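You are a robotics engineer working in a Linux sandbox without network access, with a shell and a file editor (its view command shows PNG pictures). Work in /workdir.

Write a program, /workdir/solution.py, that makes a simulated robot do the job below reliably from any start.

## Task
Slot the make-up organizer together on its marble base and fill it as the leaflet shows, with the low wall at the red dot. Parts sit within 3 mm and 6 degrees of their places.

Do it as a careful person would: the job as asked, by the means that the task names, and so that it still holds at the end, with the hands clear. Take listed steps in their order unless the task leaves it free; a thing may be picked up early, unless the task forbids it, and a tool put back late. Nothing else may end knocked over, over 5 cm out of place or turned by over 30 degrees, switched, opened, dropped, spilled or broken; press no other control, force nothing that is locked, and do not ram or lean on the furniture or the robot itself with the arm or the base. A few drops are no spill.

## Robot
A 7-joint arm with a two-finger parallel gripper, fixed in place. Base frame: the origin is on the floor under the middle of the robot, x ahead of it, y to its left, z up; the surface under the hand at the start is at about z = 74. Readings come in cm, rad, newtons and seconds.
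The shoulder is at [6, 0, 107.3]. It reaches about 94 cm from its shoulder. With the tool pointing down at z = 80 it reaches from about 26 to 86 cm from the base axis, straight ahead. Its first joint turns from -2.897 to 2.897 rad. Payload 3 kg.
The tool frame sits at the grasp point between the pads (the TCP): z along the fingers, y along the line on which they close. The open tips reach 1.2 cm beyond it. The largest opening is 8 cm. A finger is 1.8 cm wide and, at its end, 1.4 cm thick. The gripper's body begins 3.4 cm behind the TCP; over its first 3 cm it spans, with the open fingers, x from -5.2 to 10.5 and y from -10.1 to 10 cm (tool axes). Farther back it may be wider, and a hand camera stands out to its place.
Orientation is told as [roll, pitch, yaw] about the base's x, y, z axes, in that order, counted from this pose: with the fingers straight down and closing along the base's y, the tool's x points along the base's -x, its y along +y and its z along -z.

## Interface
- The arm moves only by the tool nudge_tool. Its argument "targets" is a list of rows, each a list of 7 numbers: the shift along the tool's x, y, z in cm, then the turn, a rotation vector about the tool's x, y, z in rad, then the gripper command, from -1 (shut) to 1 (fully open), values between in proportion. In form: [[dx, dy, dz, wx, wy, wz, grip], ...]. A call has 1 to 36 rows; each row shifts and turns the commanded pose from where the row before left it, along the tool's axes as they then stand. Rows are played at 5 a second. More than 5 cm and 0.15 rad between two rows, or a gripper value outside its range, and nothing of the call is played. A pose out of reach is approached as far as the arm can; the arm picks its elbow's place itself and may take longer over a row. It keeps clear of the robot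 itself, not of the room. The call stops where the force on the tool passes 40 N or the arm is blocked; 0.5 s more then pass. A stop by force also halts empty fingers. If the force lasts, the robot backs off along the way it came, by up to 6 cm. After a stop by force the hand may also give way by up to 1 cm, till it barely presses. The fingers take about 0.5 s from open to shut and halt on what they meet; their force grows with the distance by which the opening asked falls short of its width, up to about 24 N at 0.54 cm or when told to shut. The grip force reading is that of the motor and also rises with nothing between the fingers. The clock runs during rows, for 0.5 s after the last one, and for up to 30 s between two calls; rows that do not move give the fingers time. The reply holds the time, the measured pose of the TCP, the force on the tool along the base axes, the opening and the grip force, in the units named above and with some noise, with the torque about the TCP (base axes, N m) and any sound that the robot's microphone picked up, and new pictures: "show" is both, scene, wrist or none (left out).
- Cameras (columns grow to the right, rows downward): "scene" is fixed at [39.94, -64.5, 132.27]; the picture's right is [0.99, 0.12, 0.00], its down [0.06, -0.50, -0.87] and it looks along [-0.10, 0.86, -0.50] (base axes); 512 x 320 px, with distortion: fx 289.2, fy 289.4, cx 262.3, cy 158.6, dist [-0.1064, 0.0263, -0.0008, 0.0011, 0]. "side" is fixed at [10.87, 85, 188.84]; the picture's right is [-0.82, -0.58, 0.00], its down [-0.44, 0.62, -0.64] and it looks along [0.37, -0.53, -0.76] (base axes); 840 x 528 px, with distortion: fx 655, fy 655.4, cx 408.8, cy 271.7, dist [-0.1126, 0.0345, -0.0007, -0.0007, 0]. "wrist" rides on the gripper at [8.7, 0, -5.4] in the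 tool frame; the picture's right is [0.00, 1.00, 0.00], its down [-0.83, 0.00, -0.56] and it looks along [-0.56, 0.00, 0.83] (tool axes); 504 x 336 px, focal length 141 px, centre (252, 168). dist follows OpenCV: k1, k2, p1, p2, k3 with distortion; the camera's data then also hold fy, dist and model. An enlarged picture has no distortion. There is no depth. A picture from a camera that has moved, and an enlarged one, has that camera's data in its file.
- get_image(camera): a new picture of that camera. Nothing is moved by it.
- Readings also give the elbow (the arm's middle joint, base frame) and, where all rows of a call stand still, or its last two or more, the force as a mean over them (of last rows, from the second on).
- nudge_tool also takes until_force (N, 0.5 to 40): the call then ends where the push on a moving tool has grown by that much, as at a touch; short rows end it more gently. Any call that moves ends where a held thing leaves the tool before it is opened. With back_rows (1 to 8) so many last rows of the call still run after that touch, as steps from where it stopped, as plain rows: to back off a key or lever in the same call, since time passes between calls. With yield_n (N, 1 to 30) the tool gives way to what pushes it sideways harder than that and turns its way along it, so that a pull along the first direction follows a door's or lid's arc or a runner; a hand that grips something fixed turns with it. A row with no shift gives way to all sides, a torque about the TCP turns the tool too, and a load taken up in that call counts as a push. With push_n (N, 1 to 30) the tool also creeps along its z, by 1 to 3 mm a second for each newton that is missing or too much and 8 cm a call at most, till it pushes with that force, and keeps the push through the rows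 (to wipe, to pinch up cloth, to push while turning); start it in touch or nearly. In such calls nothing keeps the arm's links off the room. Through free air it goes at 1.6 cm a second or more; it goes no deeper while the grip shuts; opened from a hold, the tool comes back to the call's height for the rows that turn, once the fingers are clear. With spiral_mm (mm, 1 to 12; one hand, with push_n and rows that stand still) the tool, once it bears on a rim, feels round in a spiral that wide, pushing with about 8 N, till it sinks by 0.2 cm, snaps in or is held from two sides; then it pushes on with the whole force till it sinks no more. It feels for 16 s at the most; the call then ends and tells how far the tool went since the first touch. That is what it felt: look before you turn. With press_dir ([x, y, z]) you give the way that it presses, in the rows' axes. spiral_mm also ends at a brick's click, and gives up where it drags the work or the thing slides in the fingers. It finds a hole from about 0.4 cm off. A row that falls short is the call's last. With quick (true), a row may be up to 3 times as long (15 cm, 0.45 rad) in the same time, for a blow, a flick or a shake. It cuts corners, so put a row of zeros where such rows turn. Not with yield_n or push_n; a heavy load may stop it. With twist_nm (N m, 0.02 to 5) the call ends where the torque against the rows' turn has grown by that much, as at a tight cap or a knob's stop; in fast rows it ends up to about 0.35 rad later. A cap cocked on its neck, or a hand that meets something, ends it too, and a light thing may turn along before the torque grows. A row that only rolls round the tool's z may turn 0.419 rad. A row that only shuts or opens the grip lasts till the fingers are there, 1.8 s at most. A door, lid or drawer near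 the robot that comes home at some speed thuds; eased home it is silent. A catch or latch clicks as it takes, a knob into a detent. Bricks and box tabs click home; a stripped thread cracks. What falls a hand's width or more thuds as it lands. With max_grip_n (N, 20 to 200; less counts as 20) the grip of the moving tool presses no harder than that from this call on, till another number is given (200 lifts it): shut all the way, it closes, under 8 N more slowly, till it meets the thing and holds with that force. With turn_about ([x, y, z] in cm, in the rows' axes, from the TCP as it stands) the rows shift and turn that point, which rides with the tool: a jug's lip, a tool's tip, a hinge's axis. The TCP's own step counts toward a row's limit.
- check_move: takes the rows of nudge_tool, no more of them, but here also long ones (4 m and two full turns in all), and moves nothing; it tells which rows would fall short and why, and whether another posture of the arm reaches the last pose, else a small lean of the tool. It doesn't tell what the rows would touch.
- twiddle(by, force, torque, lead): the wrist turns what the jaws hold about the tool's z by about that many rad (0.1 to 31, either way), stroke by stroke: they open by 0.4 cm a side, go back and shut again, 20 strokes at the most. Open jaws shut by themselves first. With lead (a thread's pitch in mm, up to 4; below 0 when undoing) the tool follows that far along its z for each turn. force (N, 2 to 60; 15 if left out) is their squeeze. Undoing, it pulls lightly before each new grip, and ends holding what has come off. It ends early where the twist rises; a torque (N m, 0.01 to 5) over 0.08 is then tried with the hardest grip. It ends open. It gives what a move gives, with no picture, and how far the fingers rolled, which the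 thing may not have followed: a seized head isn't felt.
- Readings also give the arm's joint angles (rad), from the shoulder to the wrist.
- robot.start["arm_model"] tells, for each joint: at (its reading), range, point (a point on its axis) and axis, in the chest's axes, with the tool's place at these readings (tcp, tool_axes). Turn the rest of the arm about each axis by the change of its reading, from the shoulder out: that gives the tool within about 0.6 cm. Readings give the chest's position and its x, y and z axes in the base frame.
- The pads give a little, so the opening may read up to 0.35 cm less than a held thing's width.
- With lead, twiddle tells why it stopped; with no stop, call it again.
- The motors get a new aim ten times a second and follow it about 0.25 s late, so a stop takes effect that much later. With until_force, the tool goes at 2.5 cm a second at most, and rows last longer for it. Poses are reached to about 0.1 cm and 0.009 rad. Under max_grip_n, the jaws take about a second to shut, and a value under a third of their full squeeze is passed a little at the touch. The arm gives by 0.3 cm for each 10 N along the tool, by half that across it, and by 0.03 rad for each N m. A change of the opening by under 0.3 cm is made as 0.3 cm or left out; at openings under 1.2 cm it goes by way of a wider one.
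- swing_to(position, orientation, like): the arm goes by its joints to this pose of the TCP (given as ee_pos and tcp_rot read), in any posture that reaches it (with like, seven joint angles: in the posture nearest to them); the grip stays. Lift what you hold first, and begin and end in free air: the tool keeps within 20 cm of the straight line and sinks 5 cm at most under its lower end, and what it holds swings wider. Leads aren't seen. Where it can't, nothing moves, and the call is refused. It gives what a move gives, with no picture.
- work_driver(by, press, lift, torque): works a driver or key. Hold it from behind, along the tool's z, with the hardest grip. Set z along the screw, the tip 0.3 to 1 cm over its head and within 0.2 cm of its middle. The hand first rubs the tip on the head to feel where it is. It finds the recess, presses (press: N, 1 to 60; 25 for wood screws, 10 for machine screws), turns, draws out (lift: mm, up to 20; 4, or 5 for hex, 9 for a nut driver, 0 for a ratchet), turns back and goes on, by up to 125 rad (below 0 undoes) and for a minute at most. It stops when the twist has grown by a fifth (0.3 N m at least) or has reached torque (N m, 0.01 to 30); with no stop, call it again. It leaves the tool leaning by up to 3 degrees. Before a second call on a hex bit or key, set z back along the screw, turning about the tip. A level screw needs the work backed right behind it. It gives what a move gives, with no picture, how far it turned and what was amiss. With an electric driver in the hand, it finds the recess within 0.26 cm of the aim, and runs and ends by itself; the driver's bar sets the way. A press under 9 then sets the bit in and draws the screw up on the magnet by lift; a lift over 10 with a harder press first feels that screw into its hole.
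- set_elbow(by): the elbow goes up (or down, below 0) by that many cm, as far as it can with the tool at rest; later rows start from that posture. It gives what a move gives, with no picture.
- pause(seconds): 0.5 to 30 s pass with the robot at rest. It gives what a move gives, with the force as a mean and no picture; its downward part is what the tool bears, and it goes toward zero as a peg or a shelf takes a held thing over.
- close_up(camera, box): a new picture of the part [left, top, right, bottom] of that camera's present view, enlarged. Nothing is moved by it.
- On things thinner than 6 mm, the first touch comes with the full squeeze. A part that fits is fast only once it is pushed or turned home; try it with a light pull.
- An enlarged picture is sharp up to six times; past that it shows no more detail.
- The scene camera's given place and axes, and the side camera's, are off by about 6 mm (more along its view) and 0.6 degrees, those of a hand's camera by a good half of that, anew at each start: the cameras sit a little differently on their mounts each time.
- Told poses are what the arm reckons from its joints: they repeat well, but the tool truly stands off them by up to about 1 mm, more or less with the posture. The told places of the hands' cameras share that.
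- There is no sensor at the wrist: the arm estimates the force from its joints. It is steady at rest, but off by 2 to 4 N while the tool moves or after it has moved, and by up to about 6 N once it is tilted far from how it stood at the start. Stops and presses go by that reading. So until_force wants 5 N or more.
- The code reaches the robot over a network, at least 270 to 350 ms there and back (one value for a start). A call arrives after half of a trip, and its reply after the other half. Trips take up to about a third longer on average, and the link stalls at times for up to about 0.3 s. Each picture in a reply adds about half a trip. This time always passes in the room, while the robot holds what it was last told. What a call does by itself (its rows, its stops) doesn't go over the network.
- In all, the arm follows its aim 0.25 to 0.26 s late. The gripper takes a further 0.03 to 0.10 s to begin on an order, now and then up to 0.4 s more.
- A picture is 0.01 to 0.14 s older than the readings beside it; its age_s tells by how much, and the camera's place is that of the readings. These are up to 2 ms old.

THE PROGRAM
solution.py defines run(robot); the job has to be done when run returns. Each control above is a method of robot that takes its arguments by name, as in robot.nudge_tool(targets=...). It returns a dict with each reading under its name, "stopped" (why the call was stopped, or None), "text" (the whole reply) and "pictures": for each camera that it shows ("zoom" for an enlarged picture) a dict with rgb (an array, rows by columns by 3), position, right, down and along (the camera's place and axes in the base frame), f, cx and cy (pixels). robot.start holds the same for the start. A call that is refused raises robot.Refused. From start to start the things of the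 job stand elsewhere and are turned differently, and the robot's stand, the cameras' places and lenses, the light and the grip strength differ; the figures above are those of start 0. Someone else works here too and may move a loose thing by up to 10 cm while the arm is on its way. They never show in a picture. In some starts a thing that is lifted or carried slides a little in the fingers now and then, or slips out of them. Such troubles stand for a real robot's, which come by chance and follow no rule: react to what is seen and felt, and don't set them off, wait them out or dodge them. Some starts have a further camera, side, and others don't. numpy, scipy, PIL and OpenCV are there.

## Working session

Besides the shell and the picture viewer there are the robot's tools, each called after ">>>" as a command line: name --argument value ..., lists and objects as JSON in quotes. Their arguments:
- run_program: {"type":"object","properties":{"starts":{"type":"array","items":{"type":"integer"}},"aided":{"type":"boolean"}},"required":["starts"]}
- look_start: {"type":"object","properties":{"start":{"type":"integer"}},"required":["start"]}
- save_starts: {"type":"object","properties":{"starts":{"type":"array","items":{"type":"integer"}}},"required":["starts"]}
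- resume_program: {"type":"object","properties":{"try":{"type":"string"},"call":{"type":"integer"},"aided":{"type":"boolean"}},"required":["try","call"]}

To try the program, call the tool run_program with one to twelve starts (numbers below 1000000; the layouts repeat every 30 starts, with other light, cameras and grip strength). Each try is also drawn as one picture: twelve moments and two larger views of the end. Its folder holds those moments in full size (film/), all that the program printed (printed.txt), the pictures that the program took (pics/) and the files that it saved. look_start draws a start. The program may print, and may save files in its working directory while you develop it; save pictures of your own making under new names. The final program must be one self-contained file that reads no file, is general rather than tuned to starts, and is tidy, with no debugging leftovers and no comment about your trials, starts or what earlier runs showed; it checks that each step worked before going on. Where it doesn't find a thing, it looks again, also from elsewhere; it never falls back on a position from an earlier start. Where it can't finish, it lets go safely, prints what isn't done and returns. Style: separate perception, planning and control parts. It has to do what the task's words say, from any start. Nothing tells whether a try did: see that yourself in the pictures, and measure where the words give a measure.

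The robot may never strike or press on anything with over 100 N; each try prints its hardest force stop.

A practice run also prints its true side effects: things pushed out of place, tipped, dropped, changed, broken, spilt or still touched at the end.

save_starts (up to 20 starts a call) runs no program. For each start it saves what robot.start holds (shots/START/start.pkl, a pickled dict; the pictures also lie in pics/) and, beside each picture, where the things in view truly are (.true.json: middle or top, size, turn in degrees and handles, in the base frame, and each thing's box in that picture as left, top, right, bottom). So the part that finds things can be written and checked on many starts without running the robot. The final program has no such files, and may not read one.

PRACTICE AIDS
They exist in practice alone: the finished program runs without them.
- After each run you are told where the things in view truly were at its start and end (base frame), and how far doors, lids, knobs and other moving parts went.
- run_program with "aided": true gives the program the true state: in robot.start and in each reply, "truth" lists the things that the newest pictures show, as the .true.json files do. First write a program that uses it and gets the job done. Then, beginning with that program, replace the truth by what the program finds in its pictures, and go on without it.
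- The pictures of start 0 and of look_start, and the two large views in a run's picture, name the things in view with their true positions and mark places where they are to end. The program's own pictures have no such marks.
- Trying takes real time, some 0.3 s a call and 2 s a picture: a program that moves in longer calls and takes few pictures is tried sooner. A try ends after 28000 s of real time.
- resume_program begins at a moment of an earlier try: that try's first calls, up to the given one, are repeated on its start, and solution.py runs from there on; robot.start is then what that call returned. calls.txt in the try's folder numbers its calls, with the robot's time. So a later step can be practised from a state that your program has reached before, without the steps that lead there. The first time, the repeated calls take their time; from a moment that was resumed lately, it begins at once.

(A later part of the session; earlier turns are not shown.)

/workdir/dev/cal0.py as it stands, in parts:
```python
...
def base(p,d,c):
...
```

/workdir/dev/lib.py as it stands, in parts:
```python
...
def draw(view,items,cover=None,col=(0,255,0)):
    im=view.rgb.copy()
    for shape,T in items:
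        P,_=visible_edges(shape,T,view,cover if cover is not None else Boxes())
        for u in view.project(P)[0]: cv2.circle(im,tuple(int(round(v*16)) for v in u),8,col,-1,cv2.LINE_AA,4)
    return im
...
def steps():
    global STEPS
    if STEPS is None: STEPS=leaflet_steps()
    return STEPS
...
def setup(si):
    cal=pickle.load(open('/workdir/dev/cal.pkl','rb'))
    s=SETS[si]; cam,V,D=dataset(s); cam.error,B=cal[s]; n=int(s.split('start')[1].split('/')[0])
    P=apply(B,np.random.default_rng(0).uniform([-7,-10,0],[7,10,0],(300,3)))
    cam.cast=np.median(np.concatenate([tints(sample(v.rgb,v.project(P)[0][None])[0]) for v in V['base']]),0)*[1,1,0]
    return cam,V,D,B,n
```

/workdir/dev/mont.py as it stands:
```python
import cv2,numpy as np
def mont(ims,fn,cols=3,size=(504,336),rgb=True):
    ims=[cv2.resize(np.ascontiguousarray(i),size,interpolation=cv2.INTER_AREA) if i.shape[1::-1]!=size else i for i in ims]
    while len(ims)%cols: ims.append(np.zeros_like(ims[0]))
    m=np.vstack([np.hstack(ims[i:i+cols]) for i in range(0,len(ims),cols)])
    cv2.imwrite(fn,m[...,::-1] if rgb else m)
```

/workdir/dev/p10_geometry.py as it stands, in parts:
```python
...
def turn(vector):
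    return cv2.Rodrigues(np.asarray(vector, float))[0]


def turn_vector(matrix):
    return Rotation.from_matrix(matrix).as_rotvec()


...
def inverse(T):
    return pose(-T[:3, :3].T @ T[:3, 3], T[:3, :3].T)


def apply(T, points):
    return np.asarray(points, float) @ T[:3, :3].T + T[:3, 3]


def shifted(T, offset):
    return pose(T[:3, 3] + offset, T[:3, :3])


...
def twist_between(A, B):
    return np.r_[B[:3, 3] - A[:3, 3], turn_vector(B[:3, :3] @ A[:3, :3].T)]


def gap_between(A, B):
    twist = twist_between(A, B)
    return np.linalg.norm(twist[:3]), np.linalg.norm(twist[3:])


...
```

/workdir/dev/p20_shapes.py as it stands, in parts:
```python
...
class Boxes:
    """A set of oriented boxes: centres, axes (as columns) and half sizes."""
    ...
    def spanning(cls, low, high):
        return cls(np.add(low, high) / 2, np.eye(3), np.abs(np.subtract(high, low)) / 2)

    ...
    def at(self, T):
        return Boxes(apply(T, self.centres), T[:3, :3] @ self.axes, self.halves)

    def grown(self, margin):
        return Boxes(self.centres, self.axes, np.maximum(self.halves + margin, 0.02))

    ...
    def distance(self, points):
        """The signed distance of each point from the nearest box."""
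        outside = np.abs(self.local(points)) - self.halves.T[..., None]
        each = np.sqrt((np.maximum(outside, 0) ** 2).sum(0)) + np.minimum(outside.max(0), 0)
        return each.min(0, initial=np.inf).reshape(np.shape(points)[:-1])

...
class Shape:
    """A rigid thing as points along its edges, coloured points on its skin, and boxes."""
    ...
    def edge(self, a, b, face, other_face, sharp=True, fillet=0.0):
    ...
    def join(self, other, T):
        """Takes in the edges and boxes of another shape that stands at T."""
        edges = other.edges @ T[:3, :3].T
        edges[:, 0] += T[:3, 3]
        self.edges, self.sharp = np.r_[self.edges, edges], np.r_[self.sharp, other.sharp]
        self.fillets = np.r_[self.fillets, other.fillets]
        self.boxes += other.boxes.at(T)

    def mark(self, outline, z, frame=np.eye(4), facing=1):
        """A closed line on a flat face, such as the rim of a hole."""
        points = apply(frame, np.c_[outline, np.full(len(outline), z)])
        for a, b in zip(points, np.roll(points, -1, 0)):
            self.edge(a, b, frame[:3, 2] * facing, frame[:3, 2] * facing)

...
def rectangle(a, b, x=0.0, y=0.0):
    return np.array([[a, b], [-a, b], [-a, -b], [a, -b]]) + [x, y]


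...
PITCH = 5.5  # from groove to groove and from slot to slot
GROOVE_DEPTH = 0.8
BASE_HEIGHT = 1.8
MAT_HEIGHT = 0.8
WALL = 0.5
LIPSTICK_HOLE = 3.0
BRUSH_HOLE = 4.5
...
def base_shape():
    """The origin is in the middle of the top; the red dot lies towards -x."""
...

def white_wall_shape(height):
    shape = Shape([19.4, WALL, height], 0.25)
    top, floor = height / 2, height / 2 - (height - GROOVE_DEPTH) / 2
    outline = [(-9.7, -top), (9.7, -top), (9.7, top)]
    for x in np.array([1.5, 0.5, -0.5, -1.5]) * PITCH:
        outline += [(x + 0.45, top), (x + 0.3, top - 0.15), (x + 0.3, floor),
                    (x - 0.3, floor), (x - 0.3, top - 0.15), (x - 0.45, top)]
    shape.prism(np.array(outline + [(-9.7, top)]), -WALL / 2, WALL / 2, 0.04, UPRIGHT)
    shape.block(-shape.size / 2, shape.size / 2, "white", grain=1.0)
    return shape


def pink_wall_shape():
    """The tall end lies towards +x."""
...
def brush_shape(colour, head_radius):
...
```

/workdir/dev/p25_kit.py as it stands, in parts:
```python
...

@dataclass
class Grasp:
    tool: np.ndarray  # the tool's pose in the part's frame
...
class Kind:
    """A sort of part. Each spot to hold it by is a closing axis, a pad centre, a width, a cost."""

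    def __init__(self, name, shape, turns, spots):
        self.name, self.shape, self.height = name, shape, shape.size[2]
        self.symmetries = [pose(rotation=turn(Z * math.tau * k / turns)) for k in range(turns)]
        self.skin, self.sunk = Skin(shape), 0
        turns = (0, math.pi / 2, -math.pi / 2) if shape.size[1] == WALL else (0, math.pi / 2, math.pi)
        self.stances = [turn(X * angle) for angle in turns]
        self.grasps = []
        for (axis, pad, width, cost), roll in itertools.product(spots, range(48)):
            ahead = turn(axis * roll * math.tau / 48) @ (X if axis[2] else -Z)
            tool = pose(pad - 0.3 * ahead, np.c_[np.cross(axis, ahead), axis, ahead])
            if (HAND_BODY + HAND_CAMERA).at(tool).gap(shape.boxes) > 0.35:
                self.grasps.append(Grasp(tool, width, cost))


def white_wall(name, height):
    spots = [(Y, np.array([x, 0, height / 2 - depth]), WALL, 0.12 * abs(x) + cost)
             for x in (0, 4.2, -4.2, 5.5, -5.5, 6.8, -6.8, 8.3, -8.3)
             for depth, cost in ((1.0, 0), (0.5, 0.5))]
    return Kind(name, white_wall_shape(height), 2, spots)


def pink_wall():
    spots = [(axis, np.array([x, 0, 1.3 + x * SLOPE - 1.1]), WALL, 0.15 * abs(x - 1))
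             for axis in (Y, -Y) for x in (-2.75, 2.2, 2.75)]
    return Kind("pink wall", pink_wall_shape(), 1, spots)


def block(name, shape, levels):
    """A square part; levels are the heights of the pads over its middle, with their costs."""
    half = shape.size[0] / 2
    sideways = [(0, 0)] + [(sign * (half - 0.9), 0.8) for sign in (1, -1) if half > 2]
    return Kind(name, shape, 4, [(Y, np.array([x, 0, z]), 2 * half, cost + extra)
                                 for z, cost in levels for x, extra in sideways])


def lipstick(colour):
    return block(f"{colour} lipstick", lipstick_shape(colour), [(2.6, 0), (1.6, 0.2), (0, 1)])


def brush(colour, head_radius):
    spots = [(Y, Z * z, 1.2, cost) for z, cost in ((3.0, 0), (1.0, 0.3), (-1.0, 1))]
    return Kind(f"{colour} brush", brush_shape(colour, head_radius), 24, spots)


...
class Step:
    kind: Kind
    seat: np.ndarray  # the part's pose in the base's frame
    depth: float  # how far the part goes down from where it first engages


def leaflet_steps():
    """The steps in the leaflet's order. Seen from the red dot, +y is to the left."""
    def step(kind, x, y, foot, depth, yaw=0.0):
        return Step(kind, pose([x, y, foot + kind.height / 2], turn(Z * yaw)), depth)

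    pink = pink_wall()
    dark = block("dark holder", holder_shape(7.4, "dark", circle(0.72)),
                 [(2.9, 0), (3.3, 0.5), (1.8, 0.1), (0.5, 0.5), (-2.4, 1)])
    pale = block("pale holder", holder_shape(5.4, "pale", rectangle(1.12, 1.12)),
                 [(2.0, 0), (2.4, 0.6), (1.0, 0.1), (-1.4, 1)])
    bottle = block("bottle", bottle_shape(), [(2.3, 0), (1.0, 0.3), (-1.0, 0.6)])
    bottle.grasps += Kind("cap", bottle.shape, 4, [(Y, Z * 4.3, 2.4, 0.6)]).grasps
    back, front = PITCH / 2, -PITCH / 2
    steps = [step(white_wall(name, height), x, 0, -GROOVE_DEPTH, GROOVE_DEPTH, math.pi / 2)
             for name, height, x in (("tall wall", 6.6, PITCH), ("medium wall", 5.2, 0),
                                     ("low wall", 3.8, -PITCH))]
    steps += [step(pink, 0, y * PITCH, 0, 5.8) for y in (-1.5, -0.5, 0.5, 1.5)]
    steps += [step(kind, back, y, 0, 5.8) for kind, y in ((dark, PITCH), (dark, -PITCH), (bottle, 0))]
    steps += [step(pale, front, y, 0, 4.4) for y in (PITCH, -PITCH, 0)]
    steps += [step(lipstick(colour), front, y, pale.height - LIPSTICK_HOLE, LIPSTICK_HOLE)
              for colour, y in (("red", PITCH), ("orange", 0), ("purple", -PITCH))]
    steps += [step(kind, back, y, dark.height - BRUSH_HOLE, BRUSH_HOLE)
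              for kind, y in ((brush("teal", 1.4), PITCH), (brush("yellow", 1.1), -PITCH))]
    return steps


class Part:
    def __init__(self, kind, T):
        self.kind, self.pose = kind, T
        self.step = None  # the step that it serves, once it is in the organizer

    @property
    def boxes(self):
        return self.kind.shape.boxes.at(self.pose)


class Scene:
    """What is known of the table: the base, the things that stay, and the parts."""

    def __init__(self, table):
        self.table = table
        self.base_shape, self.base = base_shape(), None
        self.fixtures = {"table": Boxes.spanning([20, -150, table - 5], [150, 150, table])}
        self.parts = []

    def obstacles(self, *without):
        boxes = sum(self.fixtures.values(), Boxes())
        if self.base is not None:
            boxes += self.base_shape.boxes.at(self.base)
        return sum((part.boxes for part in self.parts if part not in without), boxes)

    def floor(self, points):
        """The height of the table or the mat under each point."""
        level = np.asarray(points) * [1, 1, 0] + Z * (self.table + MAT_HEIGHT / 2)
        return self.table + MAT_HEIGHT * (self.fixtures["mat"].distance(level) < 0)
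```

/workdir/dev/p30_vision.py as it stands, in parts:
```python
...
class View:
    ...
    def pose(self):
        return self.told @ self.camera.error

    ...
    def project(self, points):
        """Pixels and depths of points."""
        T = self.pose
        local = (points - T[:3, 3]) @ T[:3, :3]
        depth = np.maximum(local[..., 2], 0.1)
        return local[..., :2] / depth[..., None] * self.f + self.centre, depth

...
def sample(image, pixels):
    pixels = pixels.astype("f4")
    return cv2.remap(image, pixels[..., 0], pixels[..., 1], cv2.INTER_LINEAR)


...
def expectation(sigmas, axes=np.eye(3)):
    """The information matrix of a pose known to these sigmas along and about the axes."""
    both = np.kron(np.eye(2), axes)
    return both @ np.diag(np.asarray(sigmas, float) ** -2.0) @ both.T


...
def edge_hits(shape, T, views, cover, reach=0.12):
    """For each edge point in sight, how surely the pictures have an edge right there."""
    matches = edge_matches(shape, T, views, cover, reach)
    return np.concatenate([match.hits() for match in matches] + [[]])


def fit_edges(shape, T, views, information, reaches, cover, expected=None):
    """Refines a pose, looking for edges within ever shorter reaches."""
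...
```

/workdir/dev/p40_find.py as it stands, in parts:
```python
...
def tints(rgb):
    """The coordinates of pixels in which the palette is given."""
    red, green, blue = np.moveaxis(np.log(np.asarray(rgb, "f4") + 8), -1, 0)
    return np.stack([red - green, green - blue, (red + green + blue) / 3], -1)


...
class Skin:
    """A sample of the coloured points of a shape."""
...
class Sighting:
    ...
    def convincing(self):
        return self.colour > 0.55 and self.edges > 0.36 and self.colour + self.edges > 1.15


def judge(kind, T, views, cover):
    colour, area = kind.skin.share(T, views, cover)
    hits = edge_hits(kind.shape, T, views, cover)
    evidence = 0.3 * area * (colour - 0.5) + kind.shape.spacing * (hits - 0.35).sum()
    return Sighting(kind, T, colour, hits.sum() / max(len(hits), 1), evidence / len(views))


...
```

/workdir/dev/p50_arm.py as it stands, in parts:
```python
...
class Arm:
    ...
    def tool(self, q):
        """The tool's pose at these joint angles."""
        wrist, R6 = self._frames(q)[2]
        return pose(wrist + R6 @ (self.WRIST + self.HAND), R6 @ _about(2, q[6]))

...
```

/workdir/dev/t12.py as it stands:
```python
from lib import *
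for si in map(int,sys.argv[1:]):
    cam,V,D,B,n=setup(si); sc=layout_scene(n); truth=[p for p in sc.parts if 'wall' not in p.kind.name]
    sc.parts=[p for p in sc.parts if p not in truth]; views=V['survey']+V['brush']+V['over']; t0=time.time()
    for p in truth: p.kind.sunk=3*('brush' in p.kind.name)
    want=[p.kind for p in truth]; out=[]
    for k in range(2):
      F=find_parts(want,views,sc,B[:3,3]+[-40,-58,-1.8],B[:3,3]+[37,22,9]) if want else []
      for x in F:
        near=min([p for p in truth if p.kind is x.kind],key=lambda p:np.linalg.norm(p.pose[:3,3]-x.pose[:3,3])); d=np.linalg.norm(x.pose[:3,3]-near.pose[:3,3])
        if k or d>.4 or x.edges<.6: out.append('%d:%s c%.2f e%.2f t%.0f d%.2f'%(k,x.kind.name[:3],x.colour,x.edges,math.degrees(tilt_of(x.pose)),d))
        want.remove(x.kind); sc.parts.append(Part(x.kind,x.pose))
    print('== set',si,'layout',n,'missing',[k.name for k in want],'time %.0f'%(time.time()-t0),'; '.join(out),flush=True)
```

View /workdir/pics/a.png

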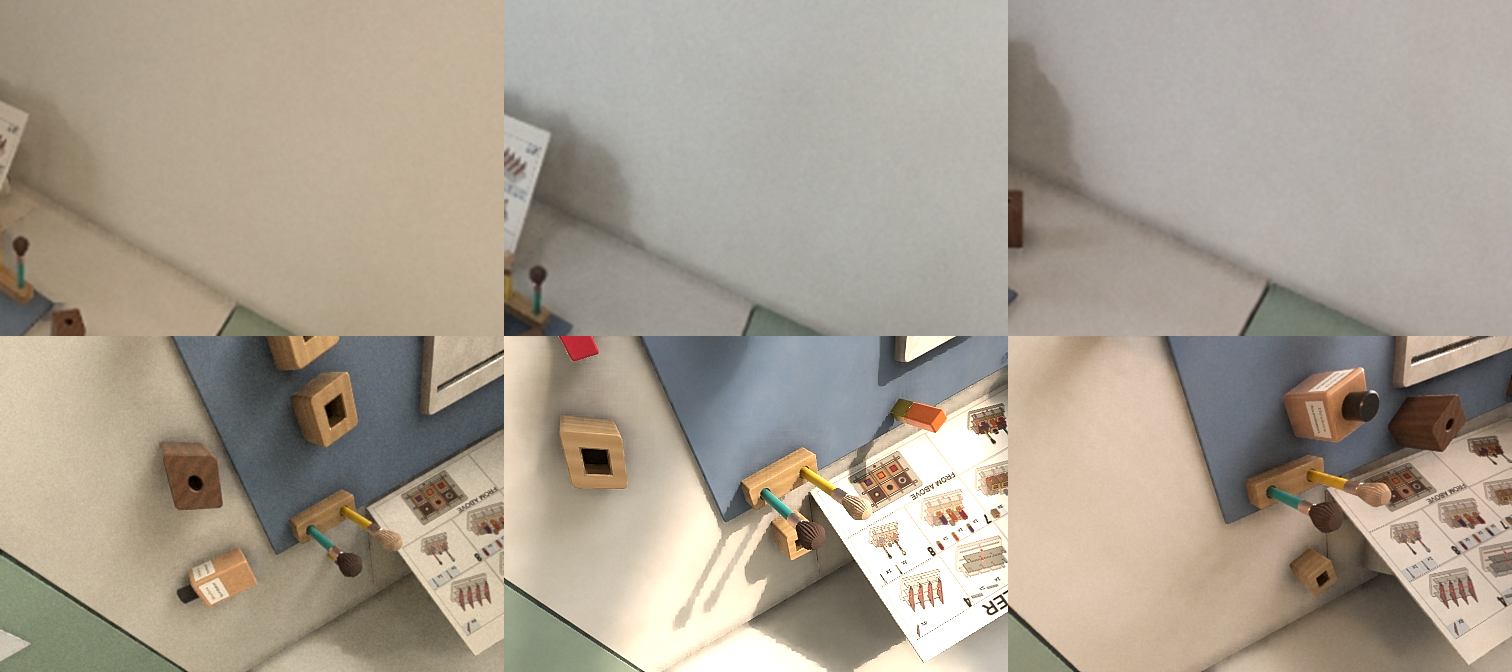

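```bash
cd /workdir/dev
python3 - <<'E'
s=open('p20_shapes.py').read()
s=s.replace('''def white_wall_shape(height):''','''# What is fixed to the table, from the middle of the base's top as it is first found.
FURNITURE = {
    "mat": ((-14.7, -39, -2.6), (16.5, 38.9, -1.8)),
    "rack": ((-13.05, 15.3, -1.8), (15.2, 36.7, -0.7)),
    "stand": ((11.85, -35, -1.8), (15.15, -25, 1.2)),
    "table": ((-40.6, -65, -7), (39.9, 66, -2.6)),
    "room wall": ((39.9, -170, -7), (50, 170, 120)),
}
RACK_SLOTS = [np.array([-11.5 + 4.2 * k, 26, -1.5]) for k in range(7)]


def furniture_shape():
    shape = Shape([0, 0, 0], 1.0)
    for name in ("mat", "rack", "stand"):
        low, high = np.array(FURNITURE[name])
        shape.mark(rectangle(*(high - low)[:2] / 2, *(high + low)[:2] / 2), high[2])
    return shape


def leaflet_shape():
    """A sheet that leans back towards +x on a foot; the origin is under its lower edge."""
    shape = Shape([15, 42, 26], 0.8)
    sheet = pose(Z * 0.5, turn(-Y * math.radians(60)))
    for lines in (rectangle(14.85, 21, 14.85), rectangle(14.05, 20.2, 14.85)):
        shape.mark(lines, 0, sheet)
    for a, b in (([9.5, -20], [9.5, 20]), ([18.3, -20], [18.3, 20]), ([1, 0], [26, 0])):
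        shape.edge(*apply(sheet, [a + [0], b + [0]]), sheet[:3, 2], sheet[:3, 2])
    shape.boxes = (Boxes.spanning([0, -21, -0.8], [29.7, 21, 0]).at(sheet)
                   + Boxes.spanning([0, -21, 0], [15, 21, 0.5]))
    return shape


def white_wall_shape(height):''')
open('p20_shapes.py','w').write(s)

s=open('p25_kit.py').read()
s=s.replace('''    def __init__(self, name, shape, turns, spots):
        self.name, self.shape, self.height = name, shape, shape.size[2]
''','''    def __init__(self, name, shape, turns, spots, sunk=0.0):
        self.name, self.shape, self.height = name, shape, shape.size[2]
        self.sunk = sunk  # how deep it may stand in the furniture
        self.flat = shape.size[1] == WALL
''').replace("self.skin, self.sunk = Skin(shape), 0","self.skin = Skin(shape)").replace('''        turns = (0, math.pi / 2, -math.pi / 2) if shape.size[1] == WALL else (0, math.pi / 2, math.pi)
        self.stances = [turn(X * angle) for angle in turns]
''','''        self.stances = [turn(X * math.pi / 2 * k) for k in (0, 1, 3 if self.flat else 2)]
''')
s=s.replace("return Kind(name, white_wall_shape(height), 2, spots)","return Kind(name, white_wall_shape(height), 2, spots, GROOVE_DEPTH)").replace('pink_wall_shape(), 1, spots)','pink_wall_shape(), 1, spots, GROOVE_DEPTH)')
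s=s.replace("    sideways = [(0, 0)] + [(sign * (half - 0.9), 0.8) for sign in (1, -1) if half > 2]\n","    sideways = [(0, 0)] + [(sign * max(half - 0.9, 0.6), 0.8) for sign in (1, -1)]\n")
s=s.replace('''    spots = [(Y, Z * z, 1.2, cost) for z, cost in ((3.0, 0), (1.0, 0.3), (-1.0, 1))]
    return Kind(f"{colour} brush", brush_shape(colour, head_radius), 24, spots)''','''    spots = [(Y, np.array([x, 0, z]), 1.2, cost + 1.5 * abs(x))
             for z, cost in ((3.0, 0), (1.0, 0.3), (-1.0, 1)) for x in (0, 0.6, -0.6)]
    return Kind(f"{colour} brush", brush_shape(colour, head_radius), 24, spots, 3.0)''')
a=s.index("class Scene:")
s=s[:a]+'''class Scene:
    """What is known of the table: the base, the things that stay, and the parts."""

    def __init__(self, table):
        self.table = table
        self.base_shape, self.base = base_shape(), None
        self.fixtures = {"table": Boxes.spanning([20, -150, table - 5], [150, 150, table])}
        self.parts = []

    def furnish(self, T):
        self.table = T[2, 3] - BASE_HEIGHT - MAT_HEIGHT
        self.fixtures.update({name: Boxes.spanning(*corners).at(T)
                              for name, corners in FURNITURE.items()})

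    def obstacles(self, *without):
        boxes = sum(self.fixtures.values(), Boxes())
        if self.base is not None:
            boxes += self.base_shape.boxes.at(self.base)
        return sum((part.boxes for part in self.parts if part not in without), boxes)

    def floor(self, points):
        """The height of the table or the mat under each point."""
        level = np.asarray(points) * [1, 1, 0] + Z * (self.table + MAT_HEIGHT / 2)
        return self.table + MAT_HEIGHT * (self.fixtures["mat"].distance(level) < 0)

    def region(self, centre=None, radius=np.inf):
        """The corners of the space over the table in which loose parts may be."""
        corners = self.fixtures["table"].corners()
        low, high = corners.min(0) + 1, corners.max(0) - 1
        if centre is not None:
            low, high = np.maximum(low, centre - radius), np.minimum(high, centre + radius)
        return np.r_[low[:2], self.table + 0.8], np.r_[high[:2], self.table + 13]

    def loose(self):
        return [part for part in self.parts if part.step is None]

    def seated(self, step):
        return next((part for part in self.parts if part.step is step), None)

    def assembly(self, *without):
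        """The base and what is seated on it, as one shape in the base's frame."""
        shape = base_shape()
        for part in self.parts:
            if part.step and part not in without:
                shape.join(part.kind.shape, inverse(self.base) @ part.pose)
        return shape

    def seat(self, step):
        """Where a step's part belongs: on the base, or in its holder as that stands."""
        T = self.base @ step.seat
        host = step.host and self.seated(step.host)
        if host:
            offset = turn_vector(nearest_turn(host.kind, host.pose, self.base)[:3, :3] @ self.base[:3, :3].T)
            T = pose(np.r_[host.pose[:2, 3], T[2, 3]], turn(offset * Z) @ T[:3, :3])
        return T


def nearest_turn(kind, T, other):
    """The pose of a part that looks the same as T and is turned most like the other one."""
    return max((T @ symmetry for symmetry in kind.symmetries),
               key=lambda turned: (turned[:3, :3] * other[:3, :3]).sum())
'''
s=s.replace('''    depth: float  # how far the part goes down from where it first engages
''','''    depth: float  # how far the part goes down from where it first engages
    host: "Step" = None  # the step of the holder that it goes into
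''').replace("@dataclass\nclass Step:","@dataclass(eq=False)\nclass Step:")
a=s.index("    back, front = PITCH"); b=s.index("class Part:")
s=s[:a]+'''    whites = [step(white_wall(name, height), x, 0, -GROOVE_DEPTH, GROOVE_DEPTH, math.pi / 2)
              for name, height, x in (("tall wall", 6.6, PITCH), ("medium wall", 5.2, 0),
                                      ("low wall", 3.8, -PITCH))]
    pinks = [step(pink, 0, y * PITCH, 0, 5.8) for y in (-1.5, -0.5, 0.5, 1.5)]
    back = [step(kind, PITCH / 2, y, 0, 5.8) for kind, y in ((dark, PITCH), (dark, -PITCH), (bottle, 0))]
    front = [step(pale, -PITCH / 2, y, 0, 4.4) for y in (PITCH, -PITCH, 0)]
    lipsticks = [filling(lipstick(colour), front[k], LIPSTICK_HOLE)
                 for colour, k in (("red", 0), ("orange", 2), ("purple", 1))]
    brushes = [filling(brush("teal", 1.4), back[0], BRUSH_HOLE),
               filling(brush("yellow", 1.1), back[1], BRUSH_HOLE)]
    return whites + pinks + back + front + lipsticks + brushes


'''+s[b:]
s=s.replace('''    pink = pink_wall()
''','''    def filling(kind, host, depth):
        return Step(kind, shifted(host.seat, Z * ((host.kind.height + kind.height) / 2 - depth)),
                    depth, host)

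    pink = pink_wall()
''')
open('p25_kit.py','w').write(s)
E
cat > p45_site.py <<'E'
def colour_cast(base, views):
    """The tint that the camera gives to the white marble."""
    points = apply(base, np.random.default_rng(0).uniform([-7, -10, 0], [7, 10, 0], (300, 3)))
    values = [tints(sample(view.rgb, view.project(points)[0][None])[0]) for view in views]
    return np.median(np.concatenate(values), 0) * [1, 1, 0]


def best_fit(shape, starts, views, information, reaches, cover):
    """Of fits from several starts, the one that finds most edges, and the share of them found."""
    fits = [fit_edges(shape, T, views, information, reaches, cover) for T in starts]
    hits = [edge_hits(shape, T, views, cover, max(reaches[-1], 0.12)) for T in fits]
    shares = [found.sum() / (len(found) + 5) for found in hits]
    return fits[int(np.argmax(shares))], max(shares)


def find_furniture(base, views):
    starts = [shifted(base, [x, y, 0]) for x in (0, -1.5, 1.5) for y in (0, -1.5, 1.5)]
    return best_fit(furniture_shape(), starts, views, expectation([1, 1, 0.03, 0.001, 0.001, 0.02]),
                    [1.0, 0.5, 0.25, 0.15], base_shape().boxes.at(base))


def find_leaflet(furniture, views):
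    """The leaflet stands along the mat's far edge."""
    starts = [furniture @ pose([x, y, -BASE_HEIGHT - MAT_HEIGHT])
              for x in (17.8, 19, 20.2) for y in np.arange(-4.8, 5, 1.2)]
    return best_fit(leaflet_shape(), starts, views, expectation([2, 2, 0.05, 0.002, 0.01, 0.05]),
                    [1.2, 0.7, 0.4, 0.2, 0.15], Boxes())


def find_walls(kinds, furniture, views, cover):
    """Which wall stands how in each slot of the rack, beginning with the nearest slot."""
    found, wanted = [], list(kinds)
    for slot in RACK_SLOTS:
        sightings = []
        for kind in dict.fromkeys(wanted):
            for yaw in (math.pi / 2, -math.pi / 2)[:2 // len(kind.symmetries)]:
                T = furniture @ pose(slot + Z * kind.height / 2, turn(Z * yaw))
                sightings.append(refit(kind, T, views, cover, [0.15, 0.1, 0.05, 0.02, 0.003, 0.004]))
        best = max(sightings, key=lambda sighting: sighting.evidence, default=None)
        if best is not None and best.convincing:
            wanted.remove(best.kind)
            found.append(best)
            cover += best.kind.shape.boxes.at(best.pose)
    return found


def refit(kind, T, views, cover, sigmas):
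    """Fits a part that should be at T, give or take these sigmas in its own axes."""
    reaches = [reach for reach in (0.6, 0.4, 0.25) if reach < 2.5 * max(sigmas[:3])]
    cover = cover.grown(-0.08)
    T = fit_edges(kind.shape, T, views, expectation(sigmas, T[:3, :3]),
                  reaches + [0.15, 0.08, 0.05], cover)
    return judge(kind, T, views, cover)


def fit_held(kind, T, tool, views, cover):
    """Fits a part that should be at T between the fingers, but may have slid or swung there."""
    information = expectation([0.2, 0.02, 0.2, 0.006, 0.04, 0.006], tool[:3, :3])
    in_tool = inverse(tool) @ T
    slides = [(0, 0, 0)] + list(itertools.product((-0.5, 0, 0.5), (-0.2, 0.4, 1.0, 1.6),
                                                  (-0.25, -0.1, 0, 0.1, 0.25)))
    best, most = None, -np.inf
    for x, z, swing in slides:
        start = tool @ pose([x, 0, z], turn(Y * swing)) @ in_tool
        fitted = fit_edges(kind.shape, start, views, information, [0.35, 0.2, 0.12], cover)
        sighting = judge(kind, fitted, views, cover)
        shift, angle = gap_between(T, fitted)
        merit = sighting.evidence * (1 - 0.08 * min(shift / 0.5 + angle / 0.1, 1.5))
        if merit > most:
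            best, most = sighting, merit
    fitted = fit_edges(kind.shape, best.pose, views, information, [0.08, 0.05, 0.03], cover)
    return judge(kind, fitted, views, cover)
E
export OMP_NUM_THREADS=1 OPENBLAS_NUM_THREADS=1; cat > t19.py <<'E'
from lib import *
for si in map(int,sys.argv[1:]):
    cam,V,D,B,n=setup(si); t0=time.time(); sc=Scene(74); sc.base=B
    vs=V['over']+V['rack'][::2]+V['survey'][3:9]
    F,q=find_furniture(B,vs); sc.furnish(F); t1=time.time(); L,q2=find_leaflet(F,V['over']+V['survey'][3:9]+V['rack'][:1]); t2=time.time()
    W=find_walls([s.kind for s in steps()[:7]],F,V['rack'],sc.obstacles())
    print(n,'furn',twist_between(B,F)[[0,1,2,5]],'%.2f'%q,'leaf',twist_between(F,L)[[0,1,4,5]],'%.2f'%q2,'t %.0f %.0f %.0f'%(t1-t0,t2-t1,time.time()-t2))
    print('   ',*['%s(%.2f %.2f|%.2f %.2f)'%(w.kind.name[0],w.colour,w.edges,*(apply(inverse(B),w.pose[:3,3])-RACK_SLOTS[i])[:2]) for i,w in enumerate(W)])
E
(python3 t19.py 0 1 2 3 4 5 > o1.txt 2>&1 &  python3 t19.py 6 7 8 9 10 11 12 > o2.txt 2>&1; wait); cat o1.txt o2.txt
```

```text
6 furn [ 0.66  0.05 -0.05 -0.01] 0.40 leaf [16.7  -0.01  0.    0.  ] 0.40 t 2 6 12
    m(0.86 0.41|21.56 -0.04)
1 furn [-0.05  0.09 -0.05 -0.  ] 0.44 leaf [18.98  2.54 -0.   -0.02] 0.49 t 2 6 5
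    p(0.62 0.73|4.19 -0.06) p(0.81 0.67|4.19 -0.05) p(0.91 0.65|4.19 -0.04) l(0.78 0.69|4.18 -0.03) m(0.82 0.64|4.16 -0.03) t(0.85 0.59|4.16 -0.03)
10 furn [-0.04  0.03 -0.04 -0.  ] 0.53 leaf [19.64  1.7  -0.   -0.  ] 0.54 t 2 6 4
    p(0.64 0.69|-0.01 -0.03) p(0.75 0.79|-0.01 -0.02) p(0.97 0.77|-0.02 -0.03) p(0.94 0.71|-0.02 -0.03) l(0.93 0.81|-0.01 -0.02) m(0.96 0.74|-0.02 -0.02) t(1.00 0.49|-0.02 -0.02)
14 furn [-0.03 -0.02  0.03 -0.  ] 0.51 leaf [19.28 -3.98 -0.   -0.01] 0.60 t 2 6 4
    p(0.90 0.72|-0.03 0.01) p(0.92 0.80|-0.05 -0.00) p(0.99 0.78|-0.06 -0.01) p(0.99 0.81|-0.07 -0.00) l(0.94 0.74|-0.06 -0.03) m(0.94 0.71|-0.06 -0.03) t(0.97 0.80|-0.07 -0.04)
17 furn [-0.04  0.06 -0.06  0.  ] 0.53 leaf [19.08 -1.19 -0.    0.03] 0.61 t 2 6 4
    p(0.77 0.77|-0.11 0.01) p(0.79 0.81|-0.10 0.00) p(0.97 0.78|-0.10 0.02) p(0.97 0.75|-0.09 0.00) l(0.86 0.77|-0.10 -0.00) m(0.95 0.64|-0.10 0.00) t(0.97 0.63|-0.10 0.01)
19 furn [ 0.01  0.05 -0.06 -0.  ] 0.52 leaf [18.51 -0.6   0.   -0.04] 0.54 t 2 6 4
    p(0.71 0.72|-0.11 0.02) p(0.70 0.77|-0.11 0.01) p(0.89 0.72|-0.12 0.01) p(0.96 0.68|-0.12 0.01) l(0.76 0.76|-0.10 -0.00) m(0.80 0.68|-0.11 -0.01) t(0.85 0.61|-0.11 -0.01)
2 furn [-0.06  0.01 -0.05  0.  ] 0.37 leaf [18.42 -3.84 -0.    0.03] 0.31 t 2 6 11
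    p(0.72 0.67|-0.20 -0.01) p(0.83 0.70|-0.19 -0.02) p(0.98 0.68|-0.19 -0.01) p(0.97 0.60|-0.17 -0.02) l(0.94 0.66|-0.20 -0.01) m(0.97 0.64|-0.21 -0.01) t(0.97 0.60|-0.23 -0.02)
22 furn [-0.05  0.03 -0.07  0.  ] 0.54 leaf [18.72  0.22  0.   -0.05] 0.58 t 2 6 4
    p(0.65 0.77|-0.12 -0.05) p(0.77 0.80|-0.13 -0.05) p(0.90 0.77|-0.14 -0.05) p(0.97 0.74|-0.15 -0.05) l(0.94 0.74|-0.14 -0.04) m(0.96 0.72|-0.15 -0.04) t(0.98 0.72|-0.15 -0.04)
23 furn [ 0.02  0.01 -0.03  0.  ] 0.51 leaf [18.37 -1.57  0.   -0.04] 0.53 t 2 6 4
    p(0.60 0.77|-0.09 -0.05) p(0.78 0.76|-0.10 -0.04) p(0.97 0.70|-0.12 -0.06) p(0.97 0.66|-0.10 -0.04) l(0.87 0.74|-0.10 -0.05) m(0.89 0.64|-0.10 -0.05) t(0.92 0.60|-0.11 -0.05)
26 furn [-0.01  0.   -0.07  0.  ] 0.58 leaf [18.38  1.75  0.   -0.  ] 0.60 t 2 7 4
    p(0.62 0.67|-0.07 -0.01) p(0.73 0.78|-0.09 -0.01) p(0.89 0.77|-0.10 -0.02) p(0.96 0.73|-0.10 -0.03) l(0.90 0.76|-0.09 -0.02) m(0.94 0.65|-0.11 -0.03) t(0.99 0.51|-0.11 -0.02)
29 furn [-0.1   0.03 -0.04 -0.  ] 0.51 leaf [18.33 -3.11  0.   -0.  ] 0.43 t 2 6 4
    p(0.76 0.74|0.01 -0.04) p(0.83 0.81|0.00 -0.05) p(0.97 0.72|0.00 -0.03) p(0.95 0.71|0.00 -0.04) l(0.82 0.70|-0.00 -0.04) m(0.90 0.65|0.00 -0.03) t(0.87 0.63|0.01 -0.03)
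4 furn [-0.04  0.05 -0.06  0.  ] 0.50 leaf [18.08 -0.81  0.    0.03] 0.46 t 2 6 4
    p(0.64 0.71|-0.08 -0.03) p(0.75 0.74|-0.07 -0.04) p(0.92 0.66|-0.07 -0.03) p(0.97 0.61|-0.06 -0.04) l(0.88 0.72|-0.06 -0.03) m(0.91 0.64|-0.07 -0.03) t(0.95 0.51|-0.06 -0.03)
5 furn [-0.1   0.01 -0.04 -0.  ] 0.55 leaf [18.17 -0.06  0.    0.01] 0.51 t 2 6 4
    p(0.68 0.68|0.01 -0.01) p(0.78 0.80|0.02 -0.02) p(0.97 0.72|0.01 -0.01) p(0.92 0.79|0.01 -0.01) l(0.86 0.79|0.01 -0.03) m(0.94 0.78|0.00 -0.03) t(0.97 0.58|-0.00 -0.04)
```

```bash
cd /workdir/dev; export OMP_NUM_THREADS=1 OPENBLAS_NUM_THREADS=1; sed -i 's/return self.colour > 0.55 and self.edges > 0.36 and self.colour + self.edges > 1.15/return self.colour > 0.42 and self.edges > 0.36 and self.colour + self.edges > 1.1/' p40_find.py; cat > t20.py <<'E'
from lib import *
cam,V,D,B,n=setup(0); print(B[:3,3],{k:len(v) for k,v in V.items()})
vs=V['over']+V['rack'][::2]+V['survey'][3:9]
F,q=find_furniture(B,vs)
mont([draw(v,[(furniture_shape(),B),(base_shape(),B)]) for v in vs[:6]],'/workdir/pics/a.png')
E
python3 t20.py
```

```text
[68.72  6.   76.51] {'over': 1, 'fingers': 2, 'base': 5, 'rack': 6, 'survey': 12, 'brush': 2, 'close': 9, 'shut': 1}
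```

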